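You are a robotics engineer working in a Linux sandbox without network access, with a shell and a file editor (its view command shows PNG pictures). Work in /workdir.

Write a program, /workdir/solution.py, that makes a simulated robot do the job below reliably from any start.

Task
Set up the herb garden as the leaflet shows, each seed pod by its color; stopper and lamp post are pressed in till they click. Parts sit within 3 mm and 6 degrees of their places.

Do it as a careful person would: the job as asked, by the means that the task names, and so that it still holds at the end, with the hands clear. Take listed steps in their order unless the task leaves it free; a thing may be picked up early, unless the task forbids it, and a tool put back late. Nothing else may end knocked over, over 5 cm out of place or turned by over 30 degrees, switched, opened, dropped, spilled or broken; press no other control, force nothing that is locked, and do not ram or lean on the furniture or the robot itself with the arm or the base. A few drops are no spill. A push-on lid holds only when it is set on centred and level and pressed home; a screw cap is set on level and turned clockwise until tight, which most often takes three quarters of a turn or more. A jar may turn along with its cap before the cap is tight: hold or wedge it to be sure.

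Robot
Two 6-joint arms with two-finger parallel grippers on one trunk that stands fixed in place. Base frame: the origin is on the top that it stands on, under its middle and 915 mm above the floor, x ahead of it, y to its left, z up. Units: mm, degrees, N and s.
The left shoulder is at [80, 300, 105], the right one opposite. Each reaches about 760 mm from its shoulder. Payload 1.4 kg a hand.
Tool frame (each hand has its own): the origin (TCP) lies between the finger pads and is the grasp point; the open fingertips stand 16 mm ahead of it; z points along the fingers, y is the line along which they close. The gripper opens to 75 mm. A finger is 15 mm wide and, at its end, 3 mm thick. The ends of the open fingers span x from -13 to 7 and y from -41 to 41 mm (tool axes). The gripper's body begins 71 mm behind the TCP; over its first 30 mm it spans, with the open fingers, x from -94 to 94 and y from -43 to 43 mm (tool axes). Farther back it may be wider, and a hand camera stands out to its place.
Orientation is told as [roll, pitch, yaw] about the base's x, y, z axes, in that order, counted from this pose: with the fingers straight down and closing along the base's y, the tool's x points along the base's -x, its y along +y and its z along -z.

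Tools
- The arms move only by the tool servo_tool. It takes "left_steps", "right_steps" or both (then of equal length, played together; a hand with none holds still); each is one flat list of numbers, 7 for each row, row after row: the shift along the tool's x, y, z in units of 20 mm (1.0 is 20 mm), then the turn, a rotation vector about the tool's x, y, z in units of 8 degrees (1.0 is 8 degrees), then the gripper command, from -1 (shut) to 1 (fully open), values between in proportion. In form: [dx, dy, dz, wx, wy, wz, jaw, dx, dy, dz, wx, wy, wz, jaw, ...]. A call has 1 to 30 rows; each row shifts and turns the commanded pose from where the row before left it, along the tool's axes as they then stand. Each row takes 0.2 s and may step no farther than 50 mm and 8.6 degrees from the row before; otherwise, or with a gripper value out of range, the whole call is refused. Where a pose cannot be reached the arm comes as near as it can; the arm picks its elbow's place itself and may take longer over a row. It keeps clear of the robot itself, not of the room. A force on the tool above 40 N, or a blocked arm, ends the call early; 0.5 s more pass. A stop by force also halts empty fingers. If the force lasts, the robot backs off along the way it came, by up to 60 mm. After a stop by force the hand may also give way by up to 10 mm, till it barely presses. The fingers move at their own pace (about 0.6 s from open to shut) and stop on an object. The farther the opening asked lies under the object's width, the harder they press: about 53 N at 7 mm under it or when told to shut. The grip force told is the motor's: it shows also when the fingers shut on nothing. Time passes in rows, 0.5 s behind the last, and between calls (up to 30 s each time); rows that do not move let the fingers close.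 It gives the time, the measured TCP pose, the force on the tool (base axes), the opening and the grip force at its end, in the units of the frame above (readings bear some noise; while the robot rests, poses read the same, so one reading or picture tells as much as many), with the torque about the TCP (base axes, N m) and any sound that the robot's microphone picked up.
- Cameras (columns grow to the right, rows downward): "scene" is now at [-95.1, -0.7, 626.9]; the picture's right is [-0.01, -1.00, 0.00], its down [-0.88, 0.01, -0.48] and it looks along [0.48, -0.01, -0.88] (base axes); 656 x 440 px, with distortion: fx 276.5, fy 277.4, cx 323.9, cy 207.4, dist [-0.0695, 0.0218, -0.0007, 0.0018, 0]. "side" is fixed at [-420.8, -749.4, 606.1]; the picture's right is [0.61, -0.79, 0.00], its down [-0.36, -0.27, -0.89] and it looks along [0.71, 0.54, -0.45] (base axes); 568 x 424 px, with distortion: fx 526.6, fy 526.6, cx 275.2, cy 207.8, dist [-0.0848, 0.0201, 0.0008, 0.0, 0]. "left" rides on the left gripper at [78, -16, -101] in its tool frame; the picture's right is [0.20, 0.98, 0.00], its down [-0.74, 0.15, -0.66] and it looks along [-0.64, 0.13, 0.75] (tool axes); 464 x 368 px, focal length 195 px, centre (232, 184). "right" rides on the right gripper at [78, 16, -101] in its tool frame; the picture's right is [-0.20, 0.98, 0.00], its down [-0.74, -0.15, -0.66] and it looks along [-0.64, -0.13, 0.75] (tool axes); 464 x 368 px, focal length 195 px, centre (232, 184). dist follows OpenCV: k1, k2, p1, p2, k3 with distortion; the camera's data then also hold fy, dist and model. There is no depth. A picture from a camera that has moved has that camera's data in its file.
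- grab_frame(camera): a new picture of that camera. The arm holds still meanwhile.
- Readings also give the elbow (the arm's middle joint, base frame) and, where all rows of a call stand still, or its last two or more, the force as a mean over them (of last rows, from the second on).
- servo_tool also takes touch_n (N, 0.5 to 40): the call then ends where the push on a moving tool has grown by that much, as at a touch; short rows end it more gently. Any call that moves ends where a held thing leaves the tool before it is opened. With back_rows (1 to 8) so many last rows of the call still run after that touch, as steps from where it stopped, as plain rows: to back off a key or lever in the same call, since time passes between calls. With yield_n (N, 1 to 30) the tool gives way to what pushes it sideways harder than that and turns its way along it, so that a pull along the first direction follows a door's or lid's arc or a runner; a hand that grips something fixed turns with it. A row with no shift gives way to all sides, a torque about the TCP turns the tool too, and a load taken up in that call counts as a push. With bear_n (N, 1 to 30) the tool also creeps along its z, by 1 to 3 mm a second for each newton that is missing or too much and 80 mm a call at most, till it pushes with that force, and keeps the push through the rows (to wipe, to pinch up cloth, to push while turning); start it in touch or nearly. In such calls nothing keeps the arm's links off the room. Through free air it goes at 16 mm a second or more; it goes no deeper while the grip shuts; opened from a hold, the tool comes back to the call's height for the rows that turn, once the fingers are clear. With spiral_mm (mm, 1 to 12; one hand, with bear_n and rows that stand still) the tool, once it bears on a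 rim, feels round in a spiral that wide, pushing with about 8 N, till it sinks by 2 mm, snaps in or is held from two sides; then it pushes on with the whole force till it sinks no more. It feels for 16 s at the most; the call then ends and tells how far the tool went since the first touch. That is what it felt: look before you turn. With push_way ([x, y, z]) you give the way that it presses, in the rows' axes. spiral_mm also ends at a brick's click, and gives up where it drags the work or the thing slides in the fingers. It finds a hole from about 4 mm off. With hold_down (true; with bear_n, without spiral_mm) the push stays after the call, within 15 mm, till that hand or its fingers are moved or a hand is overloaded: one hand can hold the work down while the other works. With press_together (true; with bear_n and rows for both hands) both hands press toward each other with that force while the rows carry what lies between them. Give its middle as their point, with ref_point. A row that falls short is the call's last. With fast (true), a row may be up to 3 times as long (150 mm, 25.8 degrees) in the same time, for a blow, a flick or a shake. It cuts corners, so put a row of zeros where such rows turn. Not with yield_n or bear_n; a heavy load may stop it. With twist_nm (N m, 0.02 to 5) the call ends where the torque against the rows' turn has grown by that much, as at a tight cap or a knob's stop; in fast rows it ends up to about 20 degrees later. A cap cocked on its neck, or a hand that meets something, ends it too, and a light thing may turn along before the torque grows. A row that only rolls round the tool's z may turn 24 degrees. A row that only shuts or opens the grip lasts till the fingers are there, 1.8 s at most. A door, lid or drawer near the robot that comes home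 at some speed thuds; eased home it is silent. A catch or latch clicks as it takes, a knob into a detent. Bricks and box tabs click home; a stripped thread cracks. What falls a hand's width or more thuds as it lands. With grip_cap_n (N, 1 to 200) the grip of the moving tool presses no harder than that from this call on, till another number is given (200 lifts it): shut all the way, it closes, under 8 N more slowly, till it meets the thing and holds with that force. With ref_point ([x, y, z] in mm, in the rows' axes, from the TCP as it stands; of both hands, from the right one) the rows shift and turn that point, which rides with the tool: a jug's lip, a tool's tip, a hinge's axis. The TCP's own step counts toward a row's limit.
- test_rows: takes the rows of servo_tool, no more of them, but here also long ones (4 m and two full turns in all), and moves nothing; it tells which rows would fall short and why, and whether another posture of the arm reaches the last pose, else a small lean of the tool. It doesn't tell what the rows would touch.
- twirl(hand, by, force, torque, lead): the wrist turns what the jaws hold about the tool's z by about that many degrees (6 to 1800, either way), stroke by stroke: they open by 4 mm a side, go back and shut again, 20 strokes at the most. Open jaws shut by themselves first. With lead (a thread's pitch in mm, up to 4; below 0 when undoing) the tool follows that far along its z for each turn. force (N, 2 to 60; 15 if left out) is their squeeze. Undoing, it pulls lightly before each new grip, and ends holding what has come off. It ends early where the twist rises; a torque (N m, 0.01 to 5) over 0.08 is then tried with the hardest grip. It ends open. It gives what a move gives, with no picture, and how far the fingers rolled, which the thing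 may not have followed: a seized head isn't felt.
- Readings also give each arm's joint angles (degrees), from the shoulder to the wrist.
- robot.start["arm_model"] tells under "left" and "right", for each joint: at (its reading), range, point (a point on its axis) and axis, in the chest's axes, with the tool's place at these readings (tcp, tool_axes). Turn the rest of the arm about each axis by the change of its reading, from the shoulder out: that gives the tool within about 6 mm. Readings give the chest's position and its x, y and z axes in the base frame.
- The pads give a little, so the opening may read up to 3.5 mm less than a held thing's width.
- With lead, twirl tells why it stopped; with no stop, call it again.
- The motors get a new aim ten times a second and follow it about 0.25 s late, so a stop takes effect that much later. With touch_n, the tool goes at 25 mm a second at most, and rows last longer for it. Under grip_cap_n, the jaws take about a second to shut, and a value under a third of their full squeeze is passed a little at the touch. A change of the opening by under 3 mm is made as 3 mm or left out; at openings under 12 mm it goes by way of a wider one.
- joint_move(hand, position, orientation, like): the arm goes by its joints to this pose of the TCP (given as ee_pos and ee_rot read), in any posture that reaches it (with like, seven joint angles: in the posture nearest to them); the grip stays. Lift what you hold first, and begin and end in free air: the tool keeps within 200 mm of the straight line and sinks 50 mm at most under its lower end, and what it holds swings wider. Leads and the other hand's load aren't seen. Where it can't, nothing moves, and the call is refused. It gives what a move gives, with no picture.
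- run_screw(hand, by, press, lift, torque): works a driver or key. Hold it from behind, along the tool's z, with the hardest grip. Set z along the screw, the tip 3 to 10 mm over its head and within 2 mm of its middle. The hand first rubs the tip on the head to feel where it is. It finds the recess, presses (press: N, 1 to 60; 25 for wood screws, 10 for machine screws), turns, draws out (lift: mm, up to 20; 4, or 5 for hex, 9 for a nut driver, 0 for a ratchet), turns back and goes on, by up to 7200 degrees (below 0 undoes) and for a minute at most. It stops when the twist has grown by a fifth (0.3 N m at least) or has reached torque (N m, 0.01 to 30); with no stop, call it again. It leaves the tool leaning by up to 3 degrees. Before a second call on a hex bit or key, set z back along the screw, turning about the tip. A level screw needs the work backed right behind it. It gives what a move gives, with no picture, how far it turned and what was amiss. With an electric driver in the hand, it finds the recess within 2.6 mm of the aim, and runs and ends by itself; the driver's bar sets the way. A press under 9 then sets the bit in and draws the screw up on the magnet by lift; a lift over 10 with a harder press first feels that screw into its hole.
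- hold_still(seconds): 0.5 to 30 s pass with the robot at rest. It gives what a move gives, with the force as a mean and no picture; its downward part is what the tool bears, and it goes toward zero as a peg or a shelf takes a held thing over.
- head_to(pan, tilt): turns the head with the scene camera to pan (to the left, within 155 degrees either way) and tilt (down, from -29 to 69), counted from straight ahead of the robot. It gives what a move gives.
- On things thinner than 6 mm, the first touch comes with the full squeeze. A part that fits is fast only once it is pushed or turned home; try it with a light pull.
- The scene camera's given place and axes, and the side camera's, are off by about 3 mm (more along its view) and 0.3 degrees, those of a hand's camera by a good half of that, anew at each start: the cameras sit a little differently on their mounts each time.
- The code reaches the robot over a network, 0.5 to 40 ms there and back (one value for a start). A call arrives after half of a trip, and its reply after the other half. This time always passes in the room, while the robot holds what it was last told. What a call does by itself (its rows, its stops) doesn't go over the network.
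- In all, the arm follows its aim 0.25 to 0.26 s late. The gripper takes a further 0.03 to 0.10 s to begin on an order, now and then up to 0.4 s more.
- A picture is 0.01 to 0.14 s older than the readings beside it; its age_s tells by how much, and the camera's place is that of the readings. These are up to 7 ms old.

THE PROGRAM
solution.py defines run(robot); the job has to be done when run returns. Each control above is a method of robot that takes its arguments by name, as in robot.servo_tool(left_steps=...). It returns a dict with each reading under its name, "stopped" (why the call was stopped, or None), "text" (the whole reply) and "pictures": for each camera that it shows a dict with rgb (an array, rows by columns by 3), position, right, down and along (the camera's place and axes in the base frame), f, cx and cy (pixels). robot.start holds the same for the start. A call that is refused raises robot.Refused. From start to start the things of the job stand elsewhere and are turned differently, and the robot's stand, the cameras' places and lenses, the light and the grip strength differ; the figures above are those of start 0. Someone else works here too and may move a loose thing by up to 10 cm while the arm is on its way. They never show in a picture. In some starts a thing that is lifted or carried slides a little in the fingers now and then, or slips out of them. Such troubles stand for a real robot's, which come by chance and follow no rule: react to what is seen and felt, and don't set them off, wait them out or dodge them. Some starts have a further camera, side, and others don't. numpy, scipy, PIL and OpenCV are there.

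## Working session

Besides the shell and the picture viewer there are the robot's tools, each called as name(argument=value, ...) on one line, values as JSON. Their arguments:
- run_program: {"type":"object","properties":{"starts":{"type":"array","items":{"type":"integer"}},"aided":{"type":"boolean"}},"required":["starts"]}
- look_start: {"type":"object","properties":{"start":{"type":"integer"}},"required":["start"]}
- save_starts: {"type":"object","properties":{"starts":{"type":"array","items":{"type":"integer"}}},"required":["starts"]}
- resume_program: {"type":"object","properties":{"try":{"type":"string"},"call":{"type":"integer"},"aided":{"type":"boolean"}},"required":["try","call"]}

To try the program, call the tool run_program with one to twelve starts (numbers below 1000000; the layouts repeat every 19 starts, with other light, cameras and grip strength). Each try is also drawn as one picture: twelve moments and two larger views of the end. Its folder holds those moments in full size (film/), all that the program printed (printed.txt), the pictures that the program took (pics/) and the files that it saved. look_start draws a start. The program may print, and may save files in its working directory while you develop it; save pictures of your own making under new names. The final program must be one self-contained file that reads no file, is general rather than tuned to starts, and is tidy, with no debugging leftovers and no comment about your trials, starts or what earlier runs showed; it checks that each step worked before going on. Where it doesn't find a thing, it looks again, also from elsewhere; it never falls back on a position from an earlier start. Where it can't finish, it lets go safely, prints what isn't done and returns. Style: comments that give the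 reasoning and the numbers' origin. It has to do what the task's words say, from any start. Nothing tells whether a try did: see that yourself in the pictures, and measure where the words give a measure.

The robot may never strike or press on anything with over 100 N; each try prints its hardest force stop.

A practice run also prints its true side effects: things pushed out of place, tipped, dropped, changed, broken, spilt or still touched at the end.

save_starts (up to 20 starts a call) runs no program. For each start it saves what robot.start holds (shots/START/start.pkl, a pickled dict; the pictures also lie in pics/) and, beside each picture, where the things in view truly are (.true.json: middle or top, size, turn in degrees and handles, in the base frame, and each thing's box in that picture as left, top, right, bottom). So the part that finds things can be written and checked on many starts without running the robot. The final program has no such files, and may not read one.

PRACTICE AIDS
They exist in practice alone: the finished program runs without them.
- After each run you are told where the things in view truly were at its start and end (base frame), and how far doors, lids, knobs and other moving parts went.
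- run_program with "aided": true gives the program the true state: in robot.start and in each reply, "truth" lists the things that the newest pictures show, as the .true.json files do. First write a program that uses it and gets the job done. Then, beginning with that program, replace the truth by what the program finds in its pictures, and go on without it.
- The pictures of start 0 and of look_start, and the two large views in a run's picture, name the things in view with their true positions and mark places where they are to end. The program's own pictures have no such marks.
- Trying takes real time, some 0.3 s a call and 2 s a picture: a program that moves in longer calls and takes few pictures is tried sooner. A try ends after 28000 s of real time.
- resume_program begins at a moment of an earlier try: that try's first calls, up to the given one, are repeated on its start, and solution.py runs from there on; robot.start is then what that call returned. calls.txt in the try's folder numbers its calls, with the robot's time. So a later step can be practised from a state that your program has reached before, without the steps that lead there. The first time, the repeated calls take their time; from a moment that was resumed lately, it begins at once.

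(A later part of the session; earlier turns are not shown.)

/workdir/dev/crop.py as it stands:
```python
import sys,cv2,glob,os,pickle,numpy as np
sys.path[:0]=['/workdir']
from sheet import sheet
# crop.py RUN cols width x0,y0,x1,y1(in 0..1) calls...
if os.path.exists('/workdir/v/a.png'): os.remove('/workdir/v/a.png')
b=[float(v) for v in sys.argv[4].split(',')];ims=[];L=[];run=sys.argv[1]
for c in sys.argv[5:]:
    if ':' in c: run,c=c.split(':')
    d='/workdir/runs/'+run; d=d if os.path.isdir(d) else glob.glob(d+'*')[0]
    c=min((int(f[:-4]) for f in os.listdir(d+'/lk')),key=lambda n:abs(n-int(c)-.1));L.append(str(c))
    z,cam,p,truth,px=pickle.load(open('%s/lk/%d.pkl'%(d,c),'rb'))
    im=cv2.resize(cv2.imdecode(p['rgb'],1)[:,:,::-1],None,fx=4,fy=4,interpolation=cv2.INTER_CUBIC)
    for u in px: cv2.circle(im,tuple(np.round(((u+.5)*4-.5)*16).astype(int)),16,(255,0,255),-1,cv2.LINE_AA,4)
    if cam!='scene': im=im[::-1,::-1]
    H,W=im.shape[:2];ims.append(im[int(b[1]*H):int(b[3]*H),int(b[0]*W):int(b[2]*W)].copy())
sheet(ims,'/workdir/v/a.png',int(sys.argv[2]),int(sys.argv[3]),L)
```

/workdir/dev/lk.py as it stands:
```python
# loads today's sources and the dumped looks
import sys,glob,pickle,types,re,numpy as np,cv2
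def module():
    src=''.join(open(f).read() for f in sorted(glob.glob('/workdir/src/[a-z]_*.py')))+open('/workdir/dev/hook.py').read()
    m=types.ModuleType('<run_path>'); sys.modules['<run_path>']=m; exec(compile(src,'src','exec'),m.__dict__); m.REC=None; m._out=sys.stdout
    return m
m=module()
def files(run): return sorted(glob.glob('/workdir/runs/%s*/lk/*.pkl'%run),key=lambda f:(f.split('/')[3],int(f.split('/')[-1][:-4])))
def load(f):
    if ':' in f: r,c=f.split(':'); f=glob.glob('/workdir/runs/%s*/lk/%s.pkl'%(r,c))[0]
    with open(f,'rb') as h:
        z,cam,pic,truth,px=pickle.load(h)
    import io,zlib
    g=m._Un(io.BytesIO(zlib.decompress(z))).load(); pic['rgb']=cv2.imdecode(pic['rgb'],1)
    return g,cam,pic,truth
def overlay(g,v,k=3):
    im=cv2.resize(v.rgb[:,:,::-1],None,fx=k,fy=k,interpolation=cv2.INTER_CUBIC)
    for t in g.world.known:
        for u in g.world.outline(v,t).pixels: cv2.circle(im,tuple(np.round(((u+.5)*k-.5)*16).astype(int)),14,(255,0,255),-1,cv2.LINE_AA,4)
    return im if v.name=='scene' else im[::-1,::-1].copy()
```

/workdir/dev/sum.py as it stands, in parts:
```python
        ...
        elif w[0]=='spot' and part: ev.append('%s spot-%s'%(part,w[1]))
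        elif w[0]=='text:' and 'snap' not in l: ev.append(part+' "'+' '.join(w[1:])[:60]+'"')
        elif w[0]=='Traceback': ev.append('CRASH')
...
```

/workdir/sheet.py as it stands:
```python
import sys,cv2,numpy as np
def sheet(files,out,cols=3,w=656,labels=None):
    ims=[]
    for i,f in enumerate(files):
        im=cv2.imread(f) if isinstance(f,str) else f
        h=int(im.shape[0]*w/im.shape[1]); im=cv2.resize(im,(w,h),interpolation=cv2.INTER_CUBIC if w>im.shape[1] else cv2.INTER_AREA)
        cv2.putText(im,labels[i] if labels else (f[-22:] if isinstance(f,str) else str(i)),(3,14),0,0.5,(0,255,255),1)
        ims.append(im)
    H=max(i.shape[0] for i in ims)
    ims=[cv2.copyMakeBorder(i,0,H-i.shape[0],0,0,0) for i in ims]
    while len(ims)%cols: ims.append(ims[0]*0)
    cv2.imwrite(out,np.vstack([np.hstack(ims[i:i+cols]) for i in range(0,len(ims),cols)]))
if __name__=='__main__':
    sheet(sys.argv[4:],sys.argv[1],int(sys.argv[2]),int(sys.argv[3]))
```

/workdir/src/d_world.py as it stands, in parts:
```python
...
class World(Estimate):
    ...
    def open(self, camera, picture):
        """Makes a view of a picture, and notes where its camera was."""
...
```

```bash
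cd /workdir; sed -i "s/elif w\[0\]=='text:' and 'snap' not in l:/elif w[0]=='text:' and 'snap' not in l and not re.match(r' *text: stops so far[^|]*\$',l):/" dev/sum.py; python dev/sum.py 034; awk '/^== post/,/^== hood/' runs/034_start20/out.txt | grep -v "glide\|stops so far" | cut -c1-150 | head -90
```

```text
034_start3 last: hood | dome-yellow x2; post rock; hood rock
034_start4 last: hood | dome-yellow spot-dome*2; hood rock
034_start8 last: hood | pump "stopped in row 5 (left hand): the held thing left the tool; "; pump!it slipped out of the finger; pump spot-pump; dipstick x2; hood rock; hood x2
034_start14 last: hood | deck x2; dome-green w-dome; dome-green x2
034_start20 last: hood | pump "stopped in row 4 (left hand): the held thing left the tool; "; pump!it slipped out of the finger; pump spot-pump; pump "stopped in row 5 (left hand): the held thing left the tool; "; pump!it slipped out of the finger; pump spot-pump; dome-blue spot-dome; post rock; post "stops so far: 1 | stopped in row 3 (left hand): the arm was "; post rock; post "stops so far: 2 | stopped in row 3 (left hand): the arm was "; post x11
034_start21 last: hood | pump x2; deck x3; dipstick rock; green x2; hood "stopped in row 5 (right hand): the held thing left the tool;"; hood!it slipped out of the finger; hood spot-hood*2; hood x2
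034_start40 last: hood | dipstick x3; purple w-purple
034_start43 last: hood | stopper x2; dome-purple x2; post rock; hood rock; hood w-tank; hood rock; hood x2
034_start44 last: hood | dome-purple w-dome; dome-purple UNSEEN; dome-purple w-dome; post rock
034_start45 last: dome-red | dome-blue x2; dome-red UNSEEN*3; dome-red!it does not sit right; dome-red spot-dome*7; dome-red!the dome cannot be found; dome-red spot-dome*7; dome-red!the dome cannot be found; dome-red spot-dome*7; dome-red!the dome cannot be found; dome-red spot-dome*7; dome-red!the dome cannot be found
034_start47 last: hood | hood rock*2
034_start53 last: hood | pump x2; dome-purple spot-dome*4; dome-purple x2; dome-blue spot-dome*3; dome-green spot-dome*3; dome-green rock; dome-red spot-dome*3; dome-yellow spot-dome*4; hood rock*2; hood w-hand
== post tank
   travel right [ 290.1 -300.   300. ] room 18 at 150 [ 0.2 -1.4 -4.3  0.7 -0.8  0.2]
   plan cost 1.6 lean 32 back 0 turn 0 spin 0
   travel left [375.4 459.4 239.9] room 18 at 0 [ 0.9  1.3  0.5 -0.3 -0.  -0.2]
   look 442 left  | all 0.47
   look 444 left  | all 0.51
   width 23.4
   look 448 left  | all 0.43
   in hand [-0.3 -1.5 -1.  -0.8 -0.2 -0.1]
   look 450 left post 0.46 | all 0.43
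   watch cost 17.0 room 40 range 264
   travel right [ 355.8 -109.5  126.6] room 18 at 0 [ 0.1  1.8  0.3  0.1  0.3 -0.1]
   travel left [356.   58.2 226.3] room 18 at 260 [ 0.4 -0.2  1.1  0.1  1.1  0.5]
   look 453 right post 0.48 | all 0.52
   look 454 left post 0.59 | all 0.59
   hover [ 0.6 -0.7 65.6 -4.7 -7.9  0.5] [ 3.9 -2.8  2.9] 
   look 456 right post 0.48 | all 0.52
   look 457 left post 0.58 | all 0.57
   seen [ 1.2 -3.2 52.4 -4.8 -8.6 -0.1] [ 3.6 -3.8  3. ] 
   touch [ 3.1 -3.2 41.8 -5.1 -9.1  0.1] [ 2.9 -3.7  3.2] 
   down [ 3.4 -2.5 41.7 -5.  -9.1  0.1] [ 0.2 -1.9  6. ] 
   slid [-1.   1.9 38.2 -4.6 -8.8 -0. ] [ 3.2 -4.   3.9] 
   righted [-1.2  1.9 37.9 -0.  -0.4 -0.2] [-4.8  3.3  0.8] 
   sunk [-1.1  1.3 37.5 -0.  -0.4 -0.1] [-1.4 -0.9 10. ] 
   BLOCKED [-1.1  1.3 37.5 -0.  -0.4 -0.1] [-1.4 -0.9 10. ] 
   watch cost 15.9 room 41 range 298
   travel right [ 334.7 -138.2   92. ] room 18 at 150 [ 1.6  1.9 -0.6  0.   0.4 -0. ]
   travel left [358.3  56.5 227.5] room 18 at 260 [ 0.6 -1.   0.4 -0.2  0.1  0.4]
   look 467 right dome 0.11 post 0.54 | all 0.48
   look 468 left post 0.56 | all 0.58
   hover [  6.6  -4.2  67.6  -4.6 -10.8   0.1] [ 4.  -3.4  2.8] 
   look 470 right dome 0.08 post 0.50 | all 0.47
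   look 471 left post 0.52 | all 0.52
   seen [ 3.7 -4.4 51.8 -5.1 -9.   0.2] [ 2.7 -4.7  2.9] 
   touch [ 3.4 -3.2 42.4 -5.1 -9.1  0. ] [ 3.2 -3.8  3.1] 
   down [ 3.3 -3.1 42.2 -5.1 -9.1  0. ] [-0.3 -0.2  5.8] 
   slid [ 2.4 -1.5 41.9 -5.4 -9.6 -0. ] [ 3.5 -3.3  3.9] 
   righted [ 1.5  2.2 37.6  0.3 -0.3  0.4] [-4.7  3.6 -0.5] 
   sunk [ 1.1  1.2 37.5 -0.5 -0.8  0.4] [ 3.  -3.6  7. ] 
   BLOCKED [ 1.1  1.2 37.5 -0.5 -0.8  0.4] [ 3.  -3.6  7. ] 
   watch cost 18.1 room 50 range 294
   travel right [ 324.8 -128.6  130.6] room 18 at 120 [-1.3  0.  -1.4  0.2 -0.3  0.1]
   travel left [359.2  55.2 227. ] room 18 at 260 [ 0.   0.5 -0.1 -0.2 -0.1  0.2]
   look 481 right dome 0.11 post 0.53 | all 0.50
   look 482 left post 0.55 | all 0.59
   hover [ 5.  -2.6 66.3 -4.5 -9.7  0.9] [ 3.8 -3.7  2.9] 
   look 484 right dome 0.05 post 0.49 | all 0.49
   look 485 left post 0.53 | all 0.51
   seen [ 3.3 -3.4 52.6 -4.9 -9.   0.9] [ 3.  -4.8  3.1] 
   touch [ 3.6 -0.9 39.4 -4.6 -9.2  0.2] [ 2.1 -1.   3.5] 
   down [ 3.4 -0.3 39.1 -4.5 -9.   0.2] [-1.2  1.2  0.2] 
   slid [ 2.9  0.1 39.1 -5.1 -9.6  0.1] [ 4.4 -4.2  3.9] 
   righted [ 2.4  1.1 38.3 -0.1 -0.8  0.3] [-4.6  3.5  0.1] 
   sunk [ 2.5  0.5 37.8 -0.7 -1.2  0.2] [ 2.6 -2.3  6.4] 
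   BLOCKED [ 2.5  0.5 37.8 -0.7 -1.2  0.2] [ 2.6 -2.3  6.4] 
   watch cost 16.6 room 35 range 283
   travel right [ 366.3 -129.6   81.4] room 18 at 120 [ 0.4  1.2  0.3 -0.4 -0.1 -0.2]
   travel left [358.8  55.4 228.2] room 18 at 260 [ 1.6 -0.7  0.8 -0.1 -0.  -0.1]
   look 495 right post 0.49 | all 0.51
   look 496 left post 0.59 | all 0.60
   hover [-1.3 -5.3 63.9 -5.  -8.8  0.1] [ 3.9 -3.2  3. ] 
   look 498 right post 0.46 | all 0.52
   look 499 left post 0.56 | all 0.56
   seen [ 1.7 -6.5 52.8 -5.2 -9.   0.1] [ 3.1 -4.4  2.8] 
   touch [ 2.3 -3.4 40.7 -5.1 -9.1  0.1] [ 3.6 -3.9  3. ] 
   down [ 2.3 -2.6 40.5 -4.5 -8.7  0. ] [-4.5  4.1 -0.7] 
   slid [ 0.8  0.2 38.4 -4.9 -9.3  0.1] [ 4.7 -4.4  3.8] 
   righted [-0.4  0.6 37.3  0.  -0.3 -0. ] [-4.8  3.4  0.9] 
   sunk [-0.   0.1 37.5 -0.5 -0.8  0.1] [ 3.1 -3.   6.3] 
   BLOCKED [-0.   0.1 37.5 -0.5 -0.8  0.1] [ 3.1 -3.   6.3] 
   watch cost 17.7 room 30 range 253
   travel right [378.7 -88.7 137.5] room 18 at 120 [ 0.5 -0.8 -0.7  0.4 -0.  -0. ]
   travel left [362.   56.6 229.8] room 18 at 260 [-0.3 -0.1  0.2  0.2 -0.3 -0.1]
   look 509 right deck 0.21 post 0.51 | all 0.46
   look 510 left post 0.55 | all 0.57
   hover [ 3.5 -3.3 66.7 -5.  -8.5  1.2] [ 4.4 -3.4  3.1] 
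   look 512 right deck 0.24 post 0.53 | all 0.48
   look 513 left post 0.54 | all 0.57
   seen [ 3.4 -3.8 52.7 -5.1 -9.   0.4] [ 3.3 -4.2  2.9] 
   touch [ 4.4 -2.4 41.4 -5.1 -9.1  0. ] [ 3.1 -4.1  2.7] 
   down [ 4.2 -1.8 41.1 -4.6 -9.3 -0.1] [-0.3  0.4  6.7] 
   slid [-0.4  1.4 37.9 -5.  -8.9 -0. ] [ 3.6 -4.3  4.1] 
   righted [-1.1  1.  37.8 -0.  -0.1 -0.1] [-5.1  3.4  0.9] 
   sunk [-0.2  0.6 37.9 -0.8 -0.8 -0. ] [ 2.5 -3.   6.3] 
   BLOCKED [-0.2  0.6 37.9 -0.8 -0.8 -0. ] [ 2.5 -3.   6.3] 
   watch cost 17.6 room 63 range 317
   travel right [ 343.3 -158.2   94.4] room 18 at 120 [-0.9  1.2 -0.8  0.  -0.1 -0. ]
   travel left [360.2  58.9 229.7] room 18 at 260 [ 1.1 -0.7 -1.  -0.1 -0.1  0. ]
   look 523 right dome 0.11 post 0.43 | all 0.44
   look 524 left post 0.56 | all 0.58
```

```bash
cd /workdir; awk '/^== post/,/^== hood/' runs/034_start20/out.txt | grep -v "glide\|travel\|watch" | cut -c1-150 | tail -n +58 | head -90; python dev/crop.py 034_start20 3 520 0,0,1,1 456 457 470 498 499 512 && echo ok
```

```text
   look 510 left post 0.55 | all 0.57
   hover [ 3.5 -3.3 66.7 -5.  -8.5  1.2] [ 4.4 -3.4  3.1] 
   look 512 right deck 0.24 post 0.53 | all 0.48
   look 513 left post 0.54 | all 0.57
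   seen [ 3.4 -3.8 52.7 -5.1 -9.   0.4] [ 3.3 -4.2  2.9] 
   touch [ 4.4 -2.4 41.4 -5.1 -9.1  0. ] [ 3.1 -4.1  2.7] 
   down [ 4.2 -1.8 41.1 -4.6 -9.3 -0.1] [-0.3  0.4  6.7] 
   slid [-0.4  1.4 37.9 -5.  -8.9 -0. ] [ 3.6 -4.3  4.1] 
   righted [-1.1  1.  37.8 -0.  -0.1 -0.1] [-5.1  3.4  0.9] 
   sunk [-0.2  0.6 37.9 -0.8 -0.8 -0. ] [ 2.5 -3.   6.3] 
   BLOCKED [-0.2  0.6 37.9 -0.8 -0.8 -0. ] [ 2.5 -3.   6.3] 
   look 523 right dome 0.11 post 0.43 | all 0.44
   look 524 left post 0.56 | all 0.58
   hover [ 1.9 -1.9 66.8 -4.6 -9.1  0.3] [ 4.2 -3.4  3. ] 
   look 526 right dome 0.08 post 0.42 | all 0.43
   look 527 left post 0.54 | all 0.54
   seen [ 2.3 -1.9 52.  -4.7 -9.   0.3] [ 2.8 -4.6  2.8] 
   touch [ 2.7 -1.5 41.2 -5.  -9.  -0.1] [ 3.6 -3.8  2.6] 
   down [ 2.5 -1.4 40.9 -5.  -9.   0. ] [ 0.5 -1.2  6.6] 
   slid [ 0.  1. 38. -5. -9.  0.] [ 3.7 -3.5  3.3] 
   righted [-0.7  0.9 37.6 -0.2  0.2  0.1] [-4.8  3.   0.5] 
   sunk [-0.5  0.3 37.7 -0.9 -0.6 -0.1] [ 3.3 -2.4  5.8] 
   BLOCKED [-0.5  0.3 37.7 -0.9 -0.6 -0.1] [ 3.3 -2.4  5.8] 
   look 537 right post 0.44 | all 0.49
   look 538 left post 0.53 | all 0.56
   hover [ 1.3 -3.1 68.  -4.9 -7.6 -0.4] [ 4.2 -3.2  3.1] 
   look 540 right post 0.46 | all 0.48
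   look 541 left post 0.51 | all 0.55
   seen [ 3.6 -4.4 52.  -4.9 -9.2  0. ] [ 4.1 -3.6  2.7] 
   touch [ 3.2 -2.9 42.4 -4.9 -8.9 -0. ] [ 0.5 -2.1  5.3] 
   down [ 2.9 -2.6 42.5 -5.3 -9.2 -0. ] [ 2.7 -2.9  4.8] 
   slid [-0.4  1.  41.1 -5.1 -9.2 -0.1] [ 3.6 -4.   4.5] 
   righted [-2.2  1.  39.3  0.   0.5 -0.1] [-5.   3.2  0.2] 
   sunk [-2.5 -0.7 39.3 -1.1 -0.5 -0.2] [ 2.4 -3.2  7.2] 
   BLOCKED [-2.5 -0.7 39.3 -1.1 -0.5 -0.2] [ 2.4 -3.2  7.2] 
   look 551 right post 0.51 | all 0.51
   look 552 left post 0.54 | all 0.56
   hover [  9.5  -3.   66.5  -5.  -10.2   0.6] [ 4.5 -3.4  3. ] 
   look 554 right post 0.50 | all 0.51
   look 555 left post 0.53 | all 0.52
   seen [ 5.1 -3.3 53.3 -5.2 -9.1  0.5] [ 3.  -4.2  2.5] 
   touch [ 4.5 -2.2 41.4 -5.  -9.  -0.2] [ 3.  -3.2  3.7] 
   down [ 4.6 -1.8 41.2 -4.7 -8.9 -0.3] [-4.9  4.1  2.9] 
   slid [ 2.4 -0.2 39.3 -5.1 -9.1 -0. ] [ 4.5 -3.4  3.9] 
   righted [ 1.9  0.8 38.7  0.2 -0.   0. ] [-4.6  3.2 -0.2] 
   sunk [ 2.   0.3 38.8 -0.8 -0.8  0. ] [ 2.8 -2.9  7.3] 
   BLOCKED [ 2.   0.3 38.8 -0.8 -0.8  0. ] [ 2.8 -2.9  7.3] 
   look 566 right dome 0.23 | all 0.55
   look 567 left post 0.60 | all 0.61
   hover [ 1.5 -2.5 61.1 -4.6 -9.8 -0.2] [ 4.2 -3.7  2.8] 
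   look 569 right dome 0.22 post 0.33 | all 0.52
   look 570 left post 0.57 | all 0.55
   seen [ 4.  -2.2 41.8 -3.7 -8.8 -0.3] [-0.9 -0.8  1.8] 
   touch [ 3.8 -2.2 40.1 -4.9 -8.9 -0. ] [ 3.8 -3.9  2.7] 
   down [ 2.1 -0.3 36.2 -4.5 -8.6 -0.1] [ 3.6 -3.5  3.1] 
   slid [ 1.2  1.1 36.4 -4.7 -8.9 -0.3] [ 4.3 -3.7  3.2] 
   righted [ 0.1  1.1 34.2  0.1  0.2 -0.1] [-4.7  3.1 -1.8] 
   sunk [ 0.6  0.5 34.2 -0.6 -0.5 -0. ] [ 4.  -3.7  6.8] 
   BLOCKED [ 0.6  0.5 34.2 -0.6 -0.5 -0. ] [ 4.  -3.7  6.8] 
   look 581 right post 0.47 | all 0.50
   look 582 left post 0.51 | all 0.55
   hover [ 3.7 -1.3 63.4 -4.8 -6.9  0.5] [ 3.9 -3.1  2.8] 
   look 584 right post 0.42 | all 0.48
   look 585 left post 0.55 | all 0.57
   seen [ 4.1 -2.5 51.3 -5.  -8.7 -0.3] [ 3.8 -2.9  3.2] 
   touch [ 5.5 -2.5 41.3 -5.1 -9.2  0. ] [ 3.5 -3.7  2.6] 
   down [ 3.   1.  34.1 -3.9 -8.2  0. ] [-1.6  1.3 -0.8] 
   slid [-0.7  2.5 35.2 -4.6 -8.4 -0.2] [ 4.3 -4.1  3. ] 
   righted [-0.   1.6 32.2  0.2  0.4 -0.2] [-4.6  3.5 -2.4] 
   sunk [-0.1  0.  32.3 -0.5  0.  -0.2] [ 4.  -3.9  5.7] 
   IN [-0.1  0.  32.3 -0.5  0.  -0.2] [ 4.  -3.9  5.7] 
   down [ 0.6  0.6 32.  -0.4 -0.1 -0.1] [ 0.3 -1.2 11. ] 
   rocked [ 2.8 -3.8 34.1 -1.  -0.4 -0.4] [-5.7  4.  -2.5] 
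   pressed [ 2.4 -3.4 34.1 -1.  -0.4 -0.4] [-3.3  3.7 -0.1] 
   pressed [ 1.9 -2.9 33.7 -0.8 -0.2 -0.4] [-3.3  3.2  5. ] 
   pressed [ 1.5 -2.3 33.3 -0.6 -0.1 -0.5] [-2.2  2.7 10.9] 
   pressed [ 0.4 -1.2 32.7 -0.4  0.1 -0.5] [-1.8  2.  16.3] 
   pressed [-0.8  0.8 27.9  0.3  0.7 -0.4] [-1.8  2.1 20.2] 
   pressed [ 2.3  0.5 24.3  0.6  0.7 -0.2] [-1.3  3.2 23.6] 
   pressed [ 5.8  1.1 23.6  0.6  0.5  0.1] [-0.9  2.6 29.8] 
      text: stops so far: 1 | stopped in row 3 (left hand): the arm was blocked; the commanded pose is now the measured one
      text: stops so far: 1
      text: stops so far: 1
   pressed [15.9 -5.4 32.7 -1.5 -1.2  0.6] [-0.2  0.2  1.7] 
      text: stops so far: 1
      text: stops so far: 1
      text: stops so far: 1
      text: stops so far: 1
      text: stops so far: 1
      text: stops so far: 1
ok
```

View /workdir/v/a.png

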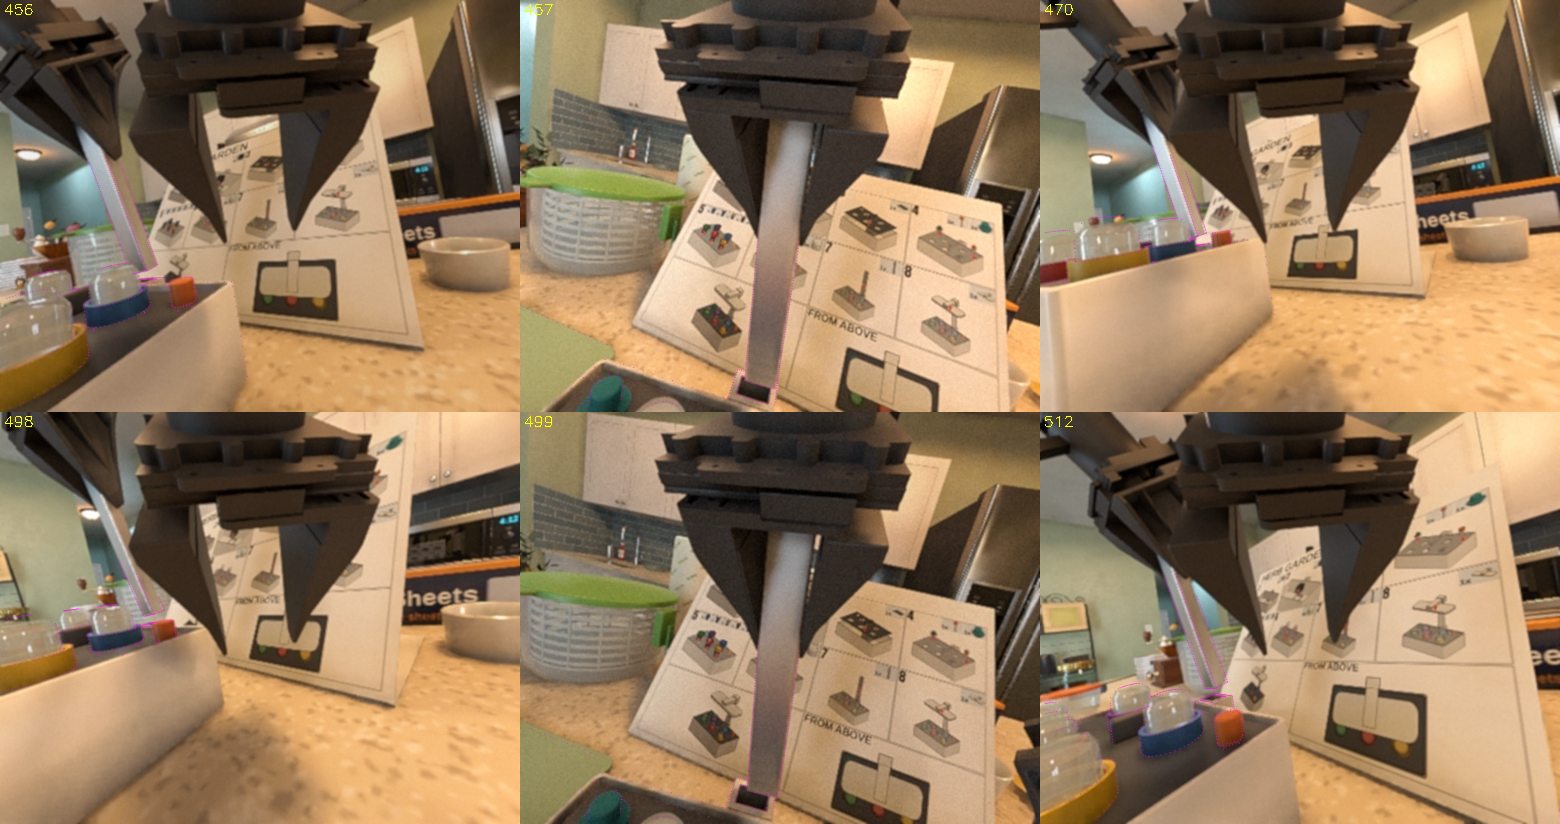

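```bash
cd /workdir; python dev/crop.py 034_start20 4 400 0.15,0.45,0.5,0.8 456 470 498 512 526 540 554 584 && cp v/a.png v/b.png; python dev/crop.py 034_start20 4 400 0.33,0.75,0.6,1 457 471 499 513 527 541 555 585 && python - <<'E'
import cv2,numpy as np
a=cv2.imread('/workdir/v/a.png');b=cv2.imread('/workdir/v/b.png');cv2.imwrite('/workdir/v/a.png',np.vstack([b,a]))
E
awk '/^== post/,/^== hood/' runs/034_start20/out.txt | grep -v "glide\|travel\|watch\|text: stops so far: .$" | cut -c1-150 | tail -n 36
```

```text
   pressed [-0.8  0.8 27.9  0.3  0.7 -0.4] [-1.8  2.1 20.2] 
   pressed [ 2.3  0.5 24.3  0.6  0.7 -0.2] [-1.3  3.2 23.6] 
   pressed [ 5.8  1.1 23.6  0.6  0.5  0.1] [-0.9  2.6 29.8] 
      text: stops so far: 1 | stopped in row 3 (left hand): the arm was blocked; the commanded pose is now the measured one
   pressed [15.9 -5.4 32.7 -1.5 -1.2  0.6] [-0.2  0.2  1.7] 
   eased [17.2 -5.9 32.6 -1.7 -1.   0.8] [-0.4  0.3  1.1] 
      weigh post 0.11 -> 0.21
   look 616 right deck 0.18 post 0.47 | all 0.45
      weigh hand 0.21 -> 0.33
   look 617 left post 0.59 | all 0.59
   hover [-11.6   3.   55.6  -5.3  -2.4  -0.9] [0.4 0.  0.1] 
   look 619 right post 0.44 | all 0.47
   look 620 left post 0.58 | all 0.58
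   seen [-2.7  1.4 48.8 -5.  -6.5 -0.2] [ 4.  -3.1  2.6] 
   touch [ 2.6 -3.3 39.7 -5.  -8.6 -0.1] [ 2.7 -4.5  2.8] 
   down [ 0.2  0.5 33.6 -4.3 -8.1 -0.1] [ 1.8 -2.5  1.4] 
   slid [-0.5  5.  33.5 -3.9 -8.5  0. ] [ 3.4 -3.5  2.3] 
   righted [ 1.1  4.2 29.4  0.9 -0.3  0.3] [-4.2  3.4  0.6] 
   sunk [ 1.3  3.4 29.6  0.5 -0.2  0.4] [ 2.  -4.   3.4] 
   IN [ 1.3  3.4 29.6  0.5 -0.2  0.4] [ 2.  -4.   3.4] 
   down [ 1.   0.5 29.7 -0.4 -0.6 -0.2] [ 1.6 -4.2  6.5] 
   rocked [ 1.3  0.1 29.8 -0.4 -0.7 -0.2] [-5.6  3.9  0.4] 
   pressed [ 0.6  1.  29.5 -0.3 -0.6 -0.2] [-1.1  0.7  5.1] 
   pressed [-0.1  1.5 29.1 -0.1 -0.4 -0.2] [-0.9  1.1  8.6] 
   pressed [-0.6  2.1 28.6  0.  -0.3 -0.2] [-1.   1.6 13.2] 
   pressed [-2.   4.1 27.6  0.4 -0.1 -0.2] [-0.8  0.8 18.9] 
   pressed [-2.3  5.5 20.6  1.   0.5  0.4] [ 0.4  1.7 21.3] 
   pressed [-0.2  5.8 17.8  1.1  0.5  1.4] [-0.7  1.8 26.5] 
   pressed [-0.5  6.5 17.4  1.2  0.6  1.5] [-1.   1.9 32.8] 
      text: stops so far: 2 | stopped in row 3 (left hand): the arm was blocked; the commanded pose is now the measured one
   pressed [ 3.   0.3 28.2 -0.8 -0.7  2.5] [-3.2  0.9  2.3] 
      text: heard: snap | stops so far: 2
   pressed [-18.6  14.9 -16.6   3.6   5.6   4.9] [ 6.9 -3.  31.7] 
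   eased [  6.    1.  -13.2   0.3   2.3   6.5] [-0.9  1.4 -0.8] 
## call 654 t 4731
== hood post
```

View /workdir/v/a.png

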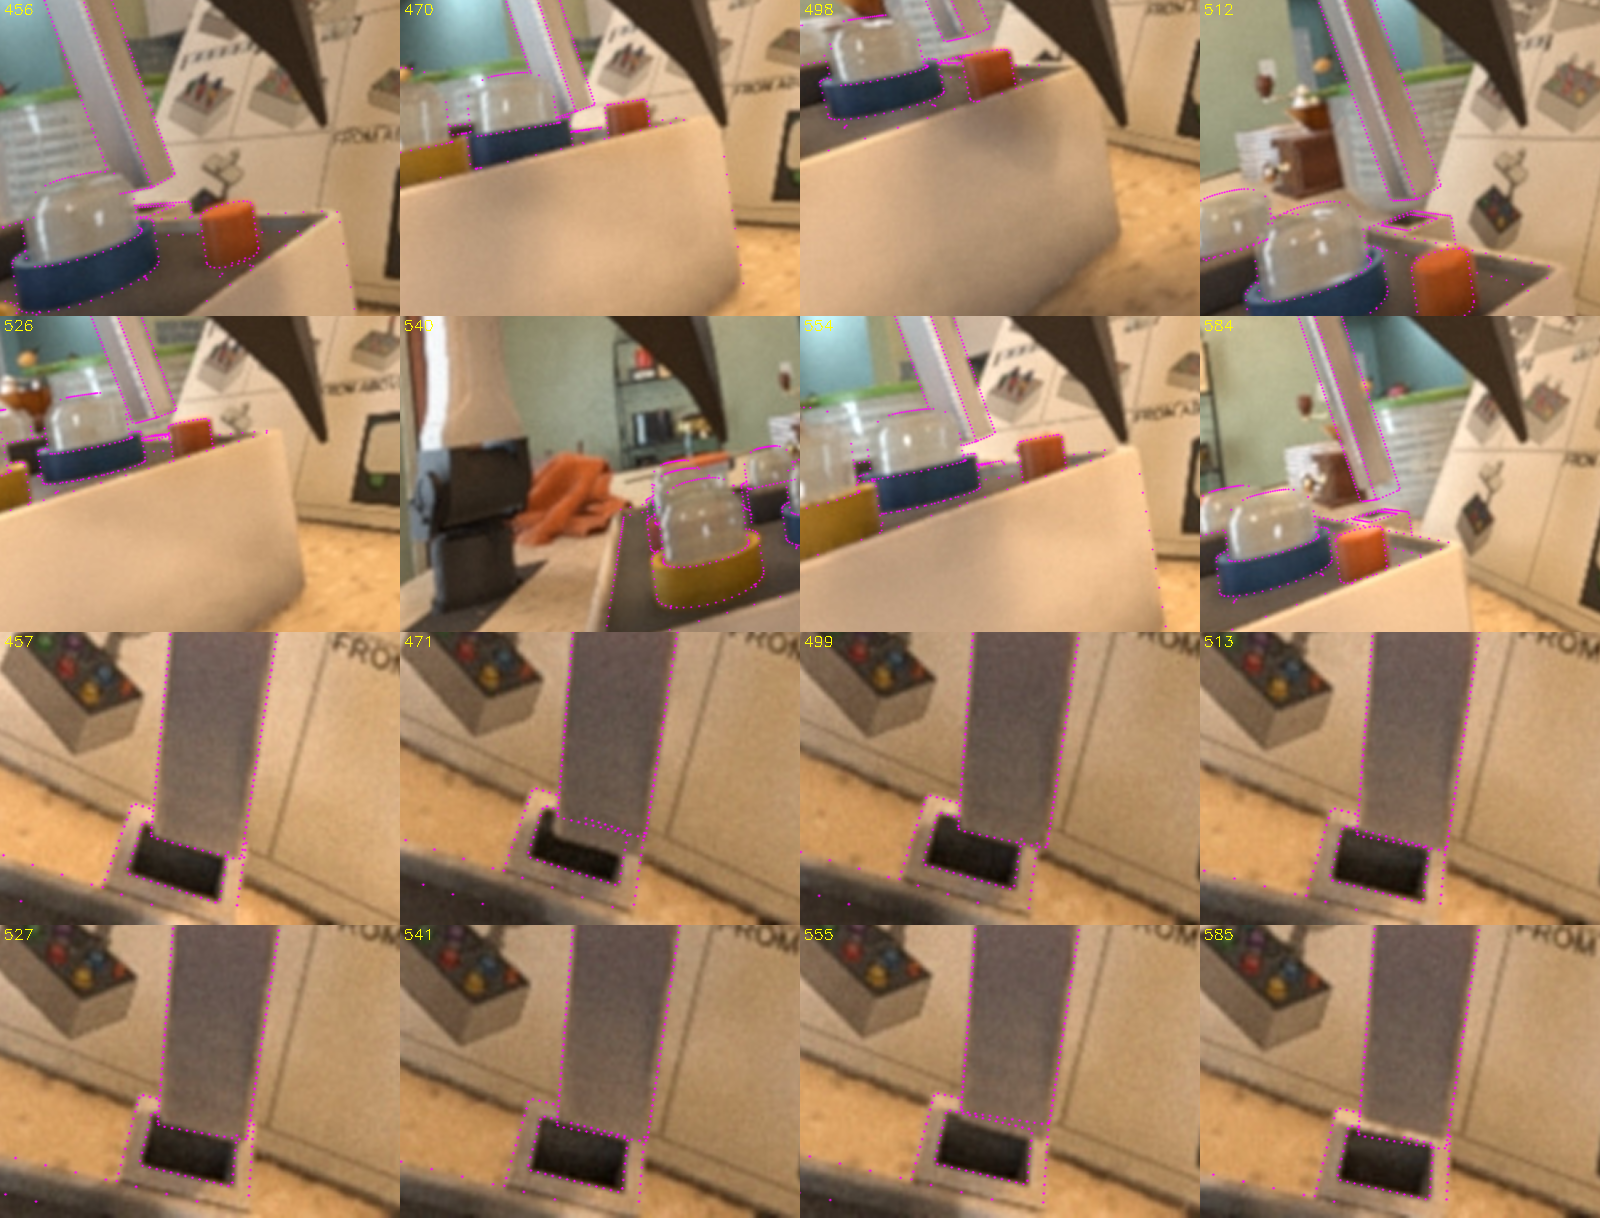

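```bash
cd /workdir; for s in 3 4 8 14 21 40 43 44 47 53; do echo -n "$s: "; awk '/^== post/,/^== hood/' runs/034_start$s/out.txt | grep -E "^ +(touch|down|slid|righted|sunk|rocked|pressed|eased)|snap" | python3 -c "
import sys,re
o=[]
for l in sys.stdin:
    if 'snap' in l: o.append('SNAP');continue
    v=[float(x) for x in re.findall(r'-?\d+\.?\d*',l)]
    o.append('%s(%.0f,%.0f,%.0f|%.0f)'%(l.split()[0][:2],v[0],v[1],v[2],v[8]))
print(' '.join(o))"; done; grep -c . runs/034_start20/calls.txt; grep -n "dome" runs/034_start53/out.txt | grep -v "^.*look" | head -20;  awk '/^== dome purple/,/^== dome blue/' runs/034_start53/out.txt | grep -v glide | cut -c1-140 | head -30
```

```text
3: to(2,-3,41|3) do(4,0,36|2) sl(3,1,36|2) ri(2,1,25|-5) su(3,0,26|3) do(0,-0,17|5) do(1,-2,16|6) ro(3,-2,9|-5) do(4,-2,4|4) pr(3,-1,2|2) pr(1,0,-0|6) pr(-0,1,-2|11) pr(-1,2,-3|18) SNAP pr(-2,3,-7|22) ea(4,-1,1|1)
4: to(3,-3,41|3) do(2,-2,39|4) sl(-1,-0,36|3) ri(-2,1,24|-4) su(-1,-0,26|3) do(1,0,17|3) do(0,-0,6|2) do(0,-0,2|5) pr(-0,1,1|5) pr(-2,1,-0|12) pr(-4,2,-2|15) pr(-6,4,-5|19) pr(-7,5,-9|24) pr(-8,5,-11|30) SNAP pr(-7,4,-13|34) ea(2,-1,0|0)
8: to(2,-2,41|3) do(2,-2,40|3) sl(-1,-0,37|3) ri(-2,1,24|-5) su(-2,-0,25|-2) do(0,-0,13|3) do(0,-1,4|3) do(0,-1,2|6) pr(0,-1,2|9) pr(-0,0,1|13) pr(-1,1,-1|18) pr(-2,2,-4|22) pr(-2,3,-7|27) pr(-2,3,-10|32) pr(4,4,-13|37) SNAP pr(20,-3,-1|3) ea(18,-2,-2|3)
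14: to(-0,-5,41|4) do(-0,-4,39|0) sl(-3,0,35|3) ri(-3,2,23|-4) su(-2,1,24|2) do(0,0,14|3) do(-0,0,3|2) do(-0,-0,2|4) pr(-1,1,1|2) pr(-3,1,-1|8) pr(-5,2,-2|15) pr(-6,2,-4|18) SNAP pr(-8,2,-8|23) ea(0,-0,0|2)
21: to(2,-2,41|3) do(1,-1,37|1) sl(1,0,37|3) ri(-3,1,26|-3) su(-3,0,26|3) do(1,1,16|5) do(1,1,5|3) do(1,1,2|4) pr(0,1,1|6) pr(-1,2,0|11) pr(-2,2,-1|15) SNAP pr(-3,3,-3|20) ea(1,-1,-0|1)
40: to(2,-2,44|3) do(1,-1,34|1) sl(-1,1,36|-0) ri(-3,2,18|-4) su(-3,1,20|-5) do(0,0,13|2) do(-0,-0,2|3) do(-0,0,1|8) pr(-1,0,1|10) pr(-2,0,1|11) SNAP pr(-1,-1,-1|17) ea(2,-3,1|4)
43: to(2,-2,40|3) do(2,-0,35|3) sl(0,1,36|-2) ri(-1,2,24|-5) su(-0,0,25|3) do(1,1,13|3) do(1,1,3|3) do(1,0,3|5) ro(7,-2,2|-5) pr(7,-1,2|-0) pr(6,-1,1|5) pr(4,-0,-1|10) pr(3,0,-2|16) pr(2,1,-6|21) SNAP pr(0,1,-10|25) ea(8,-1,-1|-6)
44: to(2,-2,42|3) do(0,-0,38|3) sl(-1,-0,38|3) ri(-2,1,25|-4) su(-1,-0,26|2) do(1,-0,21|5) ro(0,0,16|-5) do(0,-1,10|4) do(0,-1,4|4) do(0,-0,2|8) pr(-1,-0,2|6) pr(-1,0,0|10) SNAP pr(-2,1,-2|16) ea(1,-0,1|-1)
47: to(2,-3,42|3) do(0,1,37|5) sl(-1,1,35|4) ri(-2,2,21|-5) su(-1,1,27|1) do(0,1,17|2) do(-0,0,5|3) do(-0,0,3|4) pr(-1,1,1|4) pr(-2,2,0|9) pr(-4,3,-1|13) pr(-5,4,-2|18) pr(-6,6,-8|21) SNAP pr(-6,6,-10|27) ea(-0,-0,1|-1)
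53: to(2,-2,40|3) do(2,-2,35|-2) sl(0,0,32|1) ri(-1,2,18|-5) su(0,0,34|-0) do(-1,0,21|3) do(-0,1,10|3) do(-0,0,0|3) pr(-2,1,-1|3) pr(-2,1,-3|8) SNAP pr(-4,1,-4|15) ea(-1,0,-2|-0)
698
21:   spot dome 0.35 [ 311.2 -309.1    9.     0.     0.     0. ]
22:   spot dome 0.35 [ 311.1 -309.     9.     0.     0.     0. ]
23:   spot dome 0.35 [ 310.9 -308.7    9.     0.     0.     0. ]
24:   spot dome 0.35 [ 311.3 -309.1    9.     0.     0.     0. ]
25:   spot dome 0.35 [ 311.2 -308.9    9.     0.     0.     0. ]
401:== dome purple pod
403:   spot dome 0.00 None
406:   spot dome 0.40 [ 125.9 -403.1    0.     0.     0.     0. ]
410:   spot dome 0.78 [ 313.2 -431.     9.     0.     0.     0. ]
417:   spot dome 1.19 [ 314.2 -310.9    9.     0.     0.     0. ]
467:== dome blue pod
469:   spot dome 0.00 None
472:   spot dome 0.40 [ 125.7 -403.2    0.     0.     0.     0. ]
476:   spot dome 0.95 [ 313.5 -370.9    9.     0.     0.     0. ]
509:== dome green pod
511:   spot dome 0.00 None
514:   spot dome 0.39 [ 126.1 -404.2    0.     0.     0.     0. ]
518:   spot dome 0.85 [ 312.  -491.1    9.     0.     0.     0. ]
555:== dome red pod
557:   spot dome 0.00 None
== dome purple pod
   look 293 right  | all 0.59
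   spot dome 0.00 None
   travel right [ 360. -300.  300.] room 18 at 120 [ 1.  -4.6 -1.9  0.8 -0.5  0.2]
   look 297 scene  | all 0.67
   spot dome 0.40 [ 125.9 -403.1    0.     0.     0.     0. ]
   watch cost 13.3 room 105 range 256
   travel right [ 352.  -403.1  154.3] room 18 at 0 [-0.5  0.9  1.2 -0.4  0.3  0.3]
   look 299 right  | all 0.65
   spot dome 0.78 [ 313.2 -431.     9.     0.     0.     0. ]
   plan cost 0.0 lean 18 back 0 turn -30 spin 90
   travel right [ 308.7 -428.6   99.7] room 18 at 120 [ 0.1  1.4  2.8 -0.6  0.4 -0.3]
   look 301 right dome 0.00 | all 0.52
   watch cost 13.6 room 117 range 263
   travel right [ 333.3 -303.9  150.2] room 18 at 120 [ 0.5 -0.5 -1.3 -0.1  0.2  0.5]
   look 303 right  | all 0.65
   spot dome 1.19 [ 314.2 -310.9    9.     0.     0.     0. ]
   plan cost 0.0 lean 18 back 0 turn 0 spin 60
   travel right [ 308.5 -310.9   99.7] room 18 at 120 [ 2.9  0.7  3.7 -0.1  0.8  0. ]
   look 305 right  | all 0.67
   look 307 right  | all 0.69
   width 28.6
   look 314 right  | all 0.68
   in hand [ 4.5  0.2  3.   0.1 -0.9  0.1]
   look 316 right dome 0.59 | all 0.62
   travel right [325.4  76.4 139. ] room 18 at 150 [ 4.1  0.8 -0.8  0.4  0.5  0.1]
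   look 318 right dome 0.42 | all 0.56
   hover [-4.1  0.7 30.6 -0.2  1.   0. ] [5.5 6.6 3.2] TRUE [321.0, 72.0] z108 t1 y63
   look 320 right dome 0.43 | all 0.57
   seen [-2.7  1.7 18.6  0.2  0.7 -0. ] [3.9 6.6 2.6] TRUE [321.0, 73.0] z96 t1 y63
```

```bash
cd /workdir; for d in runs/03[0-4]_start*; do awk '/^== post/,/^== hood/' $d/out.txt > /tmp/p.txt; [ -s /tmp/p.txt ] && echo "$d $(grep width /tmp/p.txt | head -1) n=$(grep -c ' seen' /tmp/p.txt) $(grep 'in hand' /tmp/p.txt | head -1) $(grep eased /tmp/p.txt | tail -1 | cut -d']' -f1)"; done; cat > dev/t46.py <<'E'
from lk import *
run=sys.argv[1];lo,hi=int(sys.argv[2]),int(sys.argv[3])
for f in files(run):
    n=int(f.split('/')[-1][:-4])
    if f.split('/')[3]!=run or not lo<=n<=hi: continue
    z,cam,pic,truth,px=pickle.load(open(f,'rb'))
    print(n,cam,[(x['name'][:10],x['centre'],x['yaw'],x['tilt']) for x in truth if 'post' in x['name'] or 'tank' in x['name']])
E
cd dev; python t46.py 034_start20 440 680 | cut -c1-200 | awk 'NR%3==1'
```

```text
runs/030_start10    width 23.4 n=1    in hand [-1.3 -0.2 -1.2 -0.2 -0.1 -0.1] 
runs/030_start11    width 23.5 n=1    in hand [-0.3  0.7  1.   0.1 -0.4 -0.1] 
runs/030_start14    width 23.2 n=1    in hand [ 1.8  0.  -1.8 -0.1 -0.  -0. ] 
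runs/030_start20    width 23.4 n=1    in hand [-0.9 -0.5 -2.2 -0.4 -0.1 -0. ] 
runs/030_start21    width 23.2 n=1    in hand [-2.  -0.4  0.8 -0.3 -0.3 -0.1] 
runs/030_start24    width 23.2 n=6    in hand [ 0.7 -1.6 -0.4 -0.8 -0.2 -0.1] 
runs/030_start28    width 23.4 n=1    in hand [-1.   0.2 -2.2 -0.1 -0.2 -0. ] 
runs/030_start31    width 23.4 n=1    in hand [ 1.3  0.6  1.3  0.1 -0.8 -0.1] 
runs/030_start32    width 23.2 n=1    in hand [-0.4 -0.9 -3.8 -0.5 -0.6 -0.1] 
runs/030_start4    width 23.2 n=1    in hand [ 0.4 -0.6  0.2 -0.4 -0.7 -0.1] 
runs/034_start14    width 23.2 n=1    in hand [ 0.3  0.3 -0.8  0.1  0.1 -0. ]    eased [ 0.1 -0.4  0.5 -0.3  0.3 -0.1
runs/034_start20    width 23.4 n=11    in hand [-0.3 -1.5 -1.  -0.8 -0.2 -0.1]    eased [  6.    1.  -13.2   0.3   2.3   6.5
runs/034_start21    width 23.2 n=1    in hand [ 0.8  0.5  0.5  0.2 -0.2 -0. ]    eased [ 1.3 -0.6 -0.1 -0.4 -0.5  0.2
runs/034_start3    width 23.4 n=1    in hand [ 1.  -1.3 -0.5 -0.6 -0.3 -0.1]    eased [ 4.3 -1.1  0.7  0.1 -0.6  0.1
runs/034_start4    width 23.2 n=1    in hand [-0.  -0.3 -0.6 -0.2 -0.4 -0.1]    eased [ 2.1 -1.1  0.5 -0.4 -0.6  0.1
runs/034_start40    width 23.0 n=1    in hand [-0.9 -0.4 -2.7 -0.3 -0.4 -0.1]    eased [ 2.1 -2.7  0.6 -1.  -1.1 -0.1
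runs/034_start43    width 23.5 n=1    in hand [-0.2 -1.  -0.6 -0.5 -0.6 -0.1]    eased [ 7.9 -1.  -1.1  1.3  1.7  0.5
runs/034_start44    width 23.2 n=1    in hand [ 2.7 -1.1  0.4 -0.5 -0.5 -0. ]    eased [ 0.7 -0.2  1.  -0.3 -0.3  0.2
runs/034_start47    width 23.1 n=1    in hand [ 1.3 -1.6 -1.7 -0.8 -0.7 -0.1]    eased [-0.3 -0.1  1.  -0.1 -0.1 -0.3
runs/034_start53    width 23.0 n=1    in hand [ 1.7 -1.1 -1.6 -0.6 -0.4 -0.1]    eased [-0.8  0.4 -1.7  0.2  0.3 -0. 
runs/034_start8    width 23.3 n=1    in hand [ 1.4 -0.   1.1 -0.2 -0.5 -0. ]    eased [18.1 -2.  -1.5 -0.6 -5.4 -0.1
442 left [('herb garde', [305.0, 45.0, 38.0], -83.0, 0)]
450 left [('herb garde', [305.0, 45.0, 38.0], -83.0, 0)]
456 right [('herb garde', [305.0, 45.0, 38.0], -83.0, 0)]
468 left [('herb garde', [305.0, 45.0, 38.0], -83.0, 0)]
481 right [('herb garde', [305.0, 45.0, 38.0], -83.0, 0)]
485 left [('herb garde', [305.0, 45.0, 38.0], -83.0, 0)]
498 right [('herb garde', [305.0, 45.0, 38.0], -83.0, 0)]
510 left [('herb garde', [305.0, 45.0, 38.0], -83.0, 0)]
523 right [('herb garde', [305.0, 45.0, 38.0], -83.0, 0)]
527 left [('herb garde', [305.0, 45.0, 38.0], -83.0, 0)]
540 right [('herb garde', [305.0, 45.0, 38.0], -83.0, 0)]
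552 left [('herb garde', [305.0, 45.0, 38.0], -83.0, 0)]
566 right [('herb garde', [305.0, 45.0, 38.0], -83.0, 0)]
570 left [('herb garde', [305.0, 45.0, 38.0], -83.0, 0)]
584 right [('herb garde', [305.0, 45.0, 38.0], -83.0, 0)]
617 left [('herb garde', [305.0, 45.0, 38.0], -83.0, 0)]
658 right [('herb garde', [305.0, 45.0, 38.0], -83.0, 0)]
666 right [('herb garde', [305.0, 45.0, 38.0], -83.0, 0)]
673 left [('herb garde', [305.0, 45.0, 38.0], -83.0, 0)]
```

```bash
cd /workdir; ls runs/034_start20 | head -30 | tr '\n' ' '; cat dev/lk.py; cat dev/t36.py; awk '/^== post/,/^== hood/' runs/034_start20/out.txt | sed -n '10,32p' | cut -c1-130; python dev/crop.py 034_start20 3 520 0,0,1,1 444 448 450 616 617 658 && echo ok
```

```text
calls.txt film film.png lk out.txt pics printed.txt solution.py state_11.pkl state_115.pkl state_143.pkl state_173.pkl state_201.pkl state_228.pkl state_257.pkl state_284.pkl state_310.pkl state_333.pkl state_363.pkl state_387.pkl state_412.pkl state_439.pkl state_654.pkl state_76.pkl # loads today's sources and the dumped looks
import sys,glob,pickle,types,re,numpy as np,cv2
def module():
    src=''.join(open(f).read() for f in sorted(glob.glob('/workdir/src/[a-z]_*.py')))+open('/workdir/dev/hook.py').read()
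    m=types.ModuleType('<run_path>'); sys.modules['<run_path>']=m; exec(compile(src,'src','exec'),m.__dict__); m.REC=None; m._out=sys.stdout
    return m
m=module()
def files(run): return sorted(glob.glob('/workdir/runs/%s*/lk/*.pkl'%run),key=lambda f:(f.split('/')[3],int(f.split('/')[-1][:-4])))
def load(f):
    if ':' in f: r,c=f.split(':'); f=glob.glob('/workdir/runs/%s*/lk/%s.pkl'%(r,c))[0]
    with open(f,'rb') as h:
        z,cam,pic,truth,px=pickle.load(h)
    import io,zlib
    g=m._Un(io.BytesIO(zlib.decompress(z))).load(); pic['rgb']=cv2.imdecode(pic['rgb'],1)
    return g,cam,pic,truth
def overlay(g,v,k=3):
    im=cv2.resize(v.rgb[:,:,::-1],None,fx=k,fy=k,interpolation=cv2.INTER_CUBIC)
    for t in g.world.known:
        for u in g.world.outline(v,t).pixels: cv2.circle(im,tuple(np.round(((u+.5)*k-.5)*16).astype(int)),14,(255,0,255),-1,cv2.LINE_AA,4)
    return im if v.name=='scene' else im[::-1,::-1].copy()
import sys; sys.path[:0]=['/workdir/dev']
from lk import *
np.set_printoptions(precision=1,suppress=True,linewidth=200)
run,lo,hi,side=sys.argv[1],int(sys.argv[2]),int(sys.argv[3]),sys.argv[4]
for f in files(run):
    n=int(f.split('/')[-1][:-4])
    if not lo<=n<=hi: continue
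    g,cam,pic,truth=load(f); a=g.arms[side]
    c=a.solve(a.aim,spare=None)[0]; mo=a.solve(a.read,spare=None)[0]
    print(n,'q',mo,'lead',c-mo,'mid',a.middle,'band',a.band,'F',a.force)
   look 448 left  | all 0.43
   in hand [-0.3 -1.5 -1.  -0.8 -0.2 -0.1]
   glide [ 2.1 -0.4  2.4  0.2  0.5 -0.1] [-4.2 -2.4 -4. ]
   look 450 left post 0.46 | all 0.43
   watch cost 17.0 room 40 range 264
   travel right [ 355.8 -109.5  126.6] room 18 at 0 [ 0.1  1.8  0.3  0.1  0.3 -0.1]
   travel left [356.   58.2 226.3] room 18 at 260 [ 0.4 -0.2  1.1  0.1  1.1  0.5]
   look 453 right post 0.48 | all 0.52
   look 454 left post 0.59 | all 0.59
   hover [ 0.6 -0.7 65.6 -4.7 -7.9  0.5] [ 3.9 -2.8  2.9] 
   glide [ 0.7  0.2 -0.6  0.1  0.3  0.2] [ 3.6 -3.8  3. ]
   look 456 right post 0.48 | all 0.52
   look 457 left post 0.58 | all 0.57
   seen [ 1.2 -3.2 52.4 -4.8 -8.6 -0.1] [ 3.6 -3.8  3. ] 
   glide [ 0.5  0.2  0.4 -0.1  0.1  0.1] [ 3.2 -4.   2.6]
   glide [-0.7 -0.  -1.   0.1 -0.1 -0.1] [ 2.9 -3.7  3.2]
   touch [ 3.1 -3.2 41.8 -5.1 -9.1  0.1] [ 2.9 -3.7  3.2] 
   glide [-1.2  0.3 -1.2 -0.1 -0.1 -0. ] [ 0.2 -1.9  6. ]
   down [ 3.4 -2.5 41.7 -5.  -9.1  0.1] [ 0.2 -1.9  6. ] 
   glide [ 1.1  1.1  0.4 -0.3  0.2  0.2] [ 3.2 -4.   3.9]
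   slid [-1.   1.9 38.2 -4.6 -8.8 -0. ] [ 3.2 -4.   3.9] 
   glide [-1.8  1.8 -6.9  0.1 -0.4  0.2] [-4.8  3.3  0.8]
   righted [-1.2  1.9 37.9 -0.  -0.4 -0.2] [-4.8  3.3  0.8] 
ok
```

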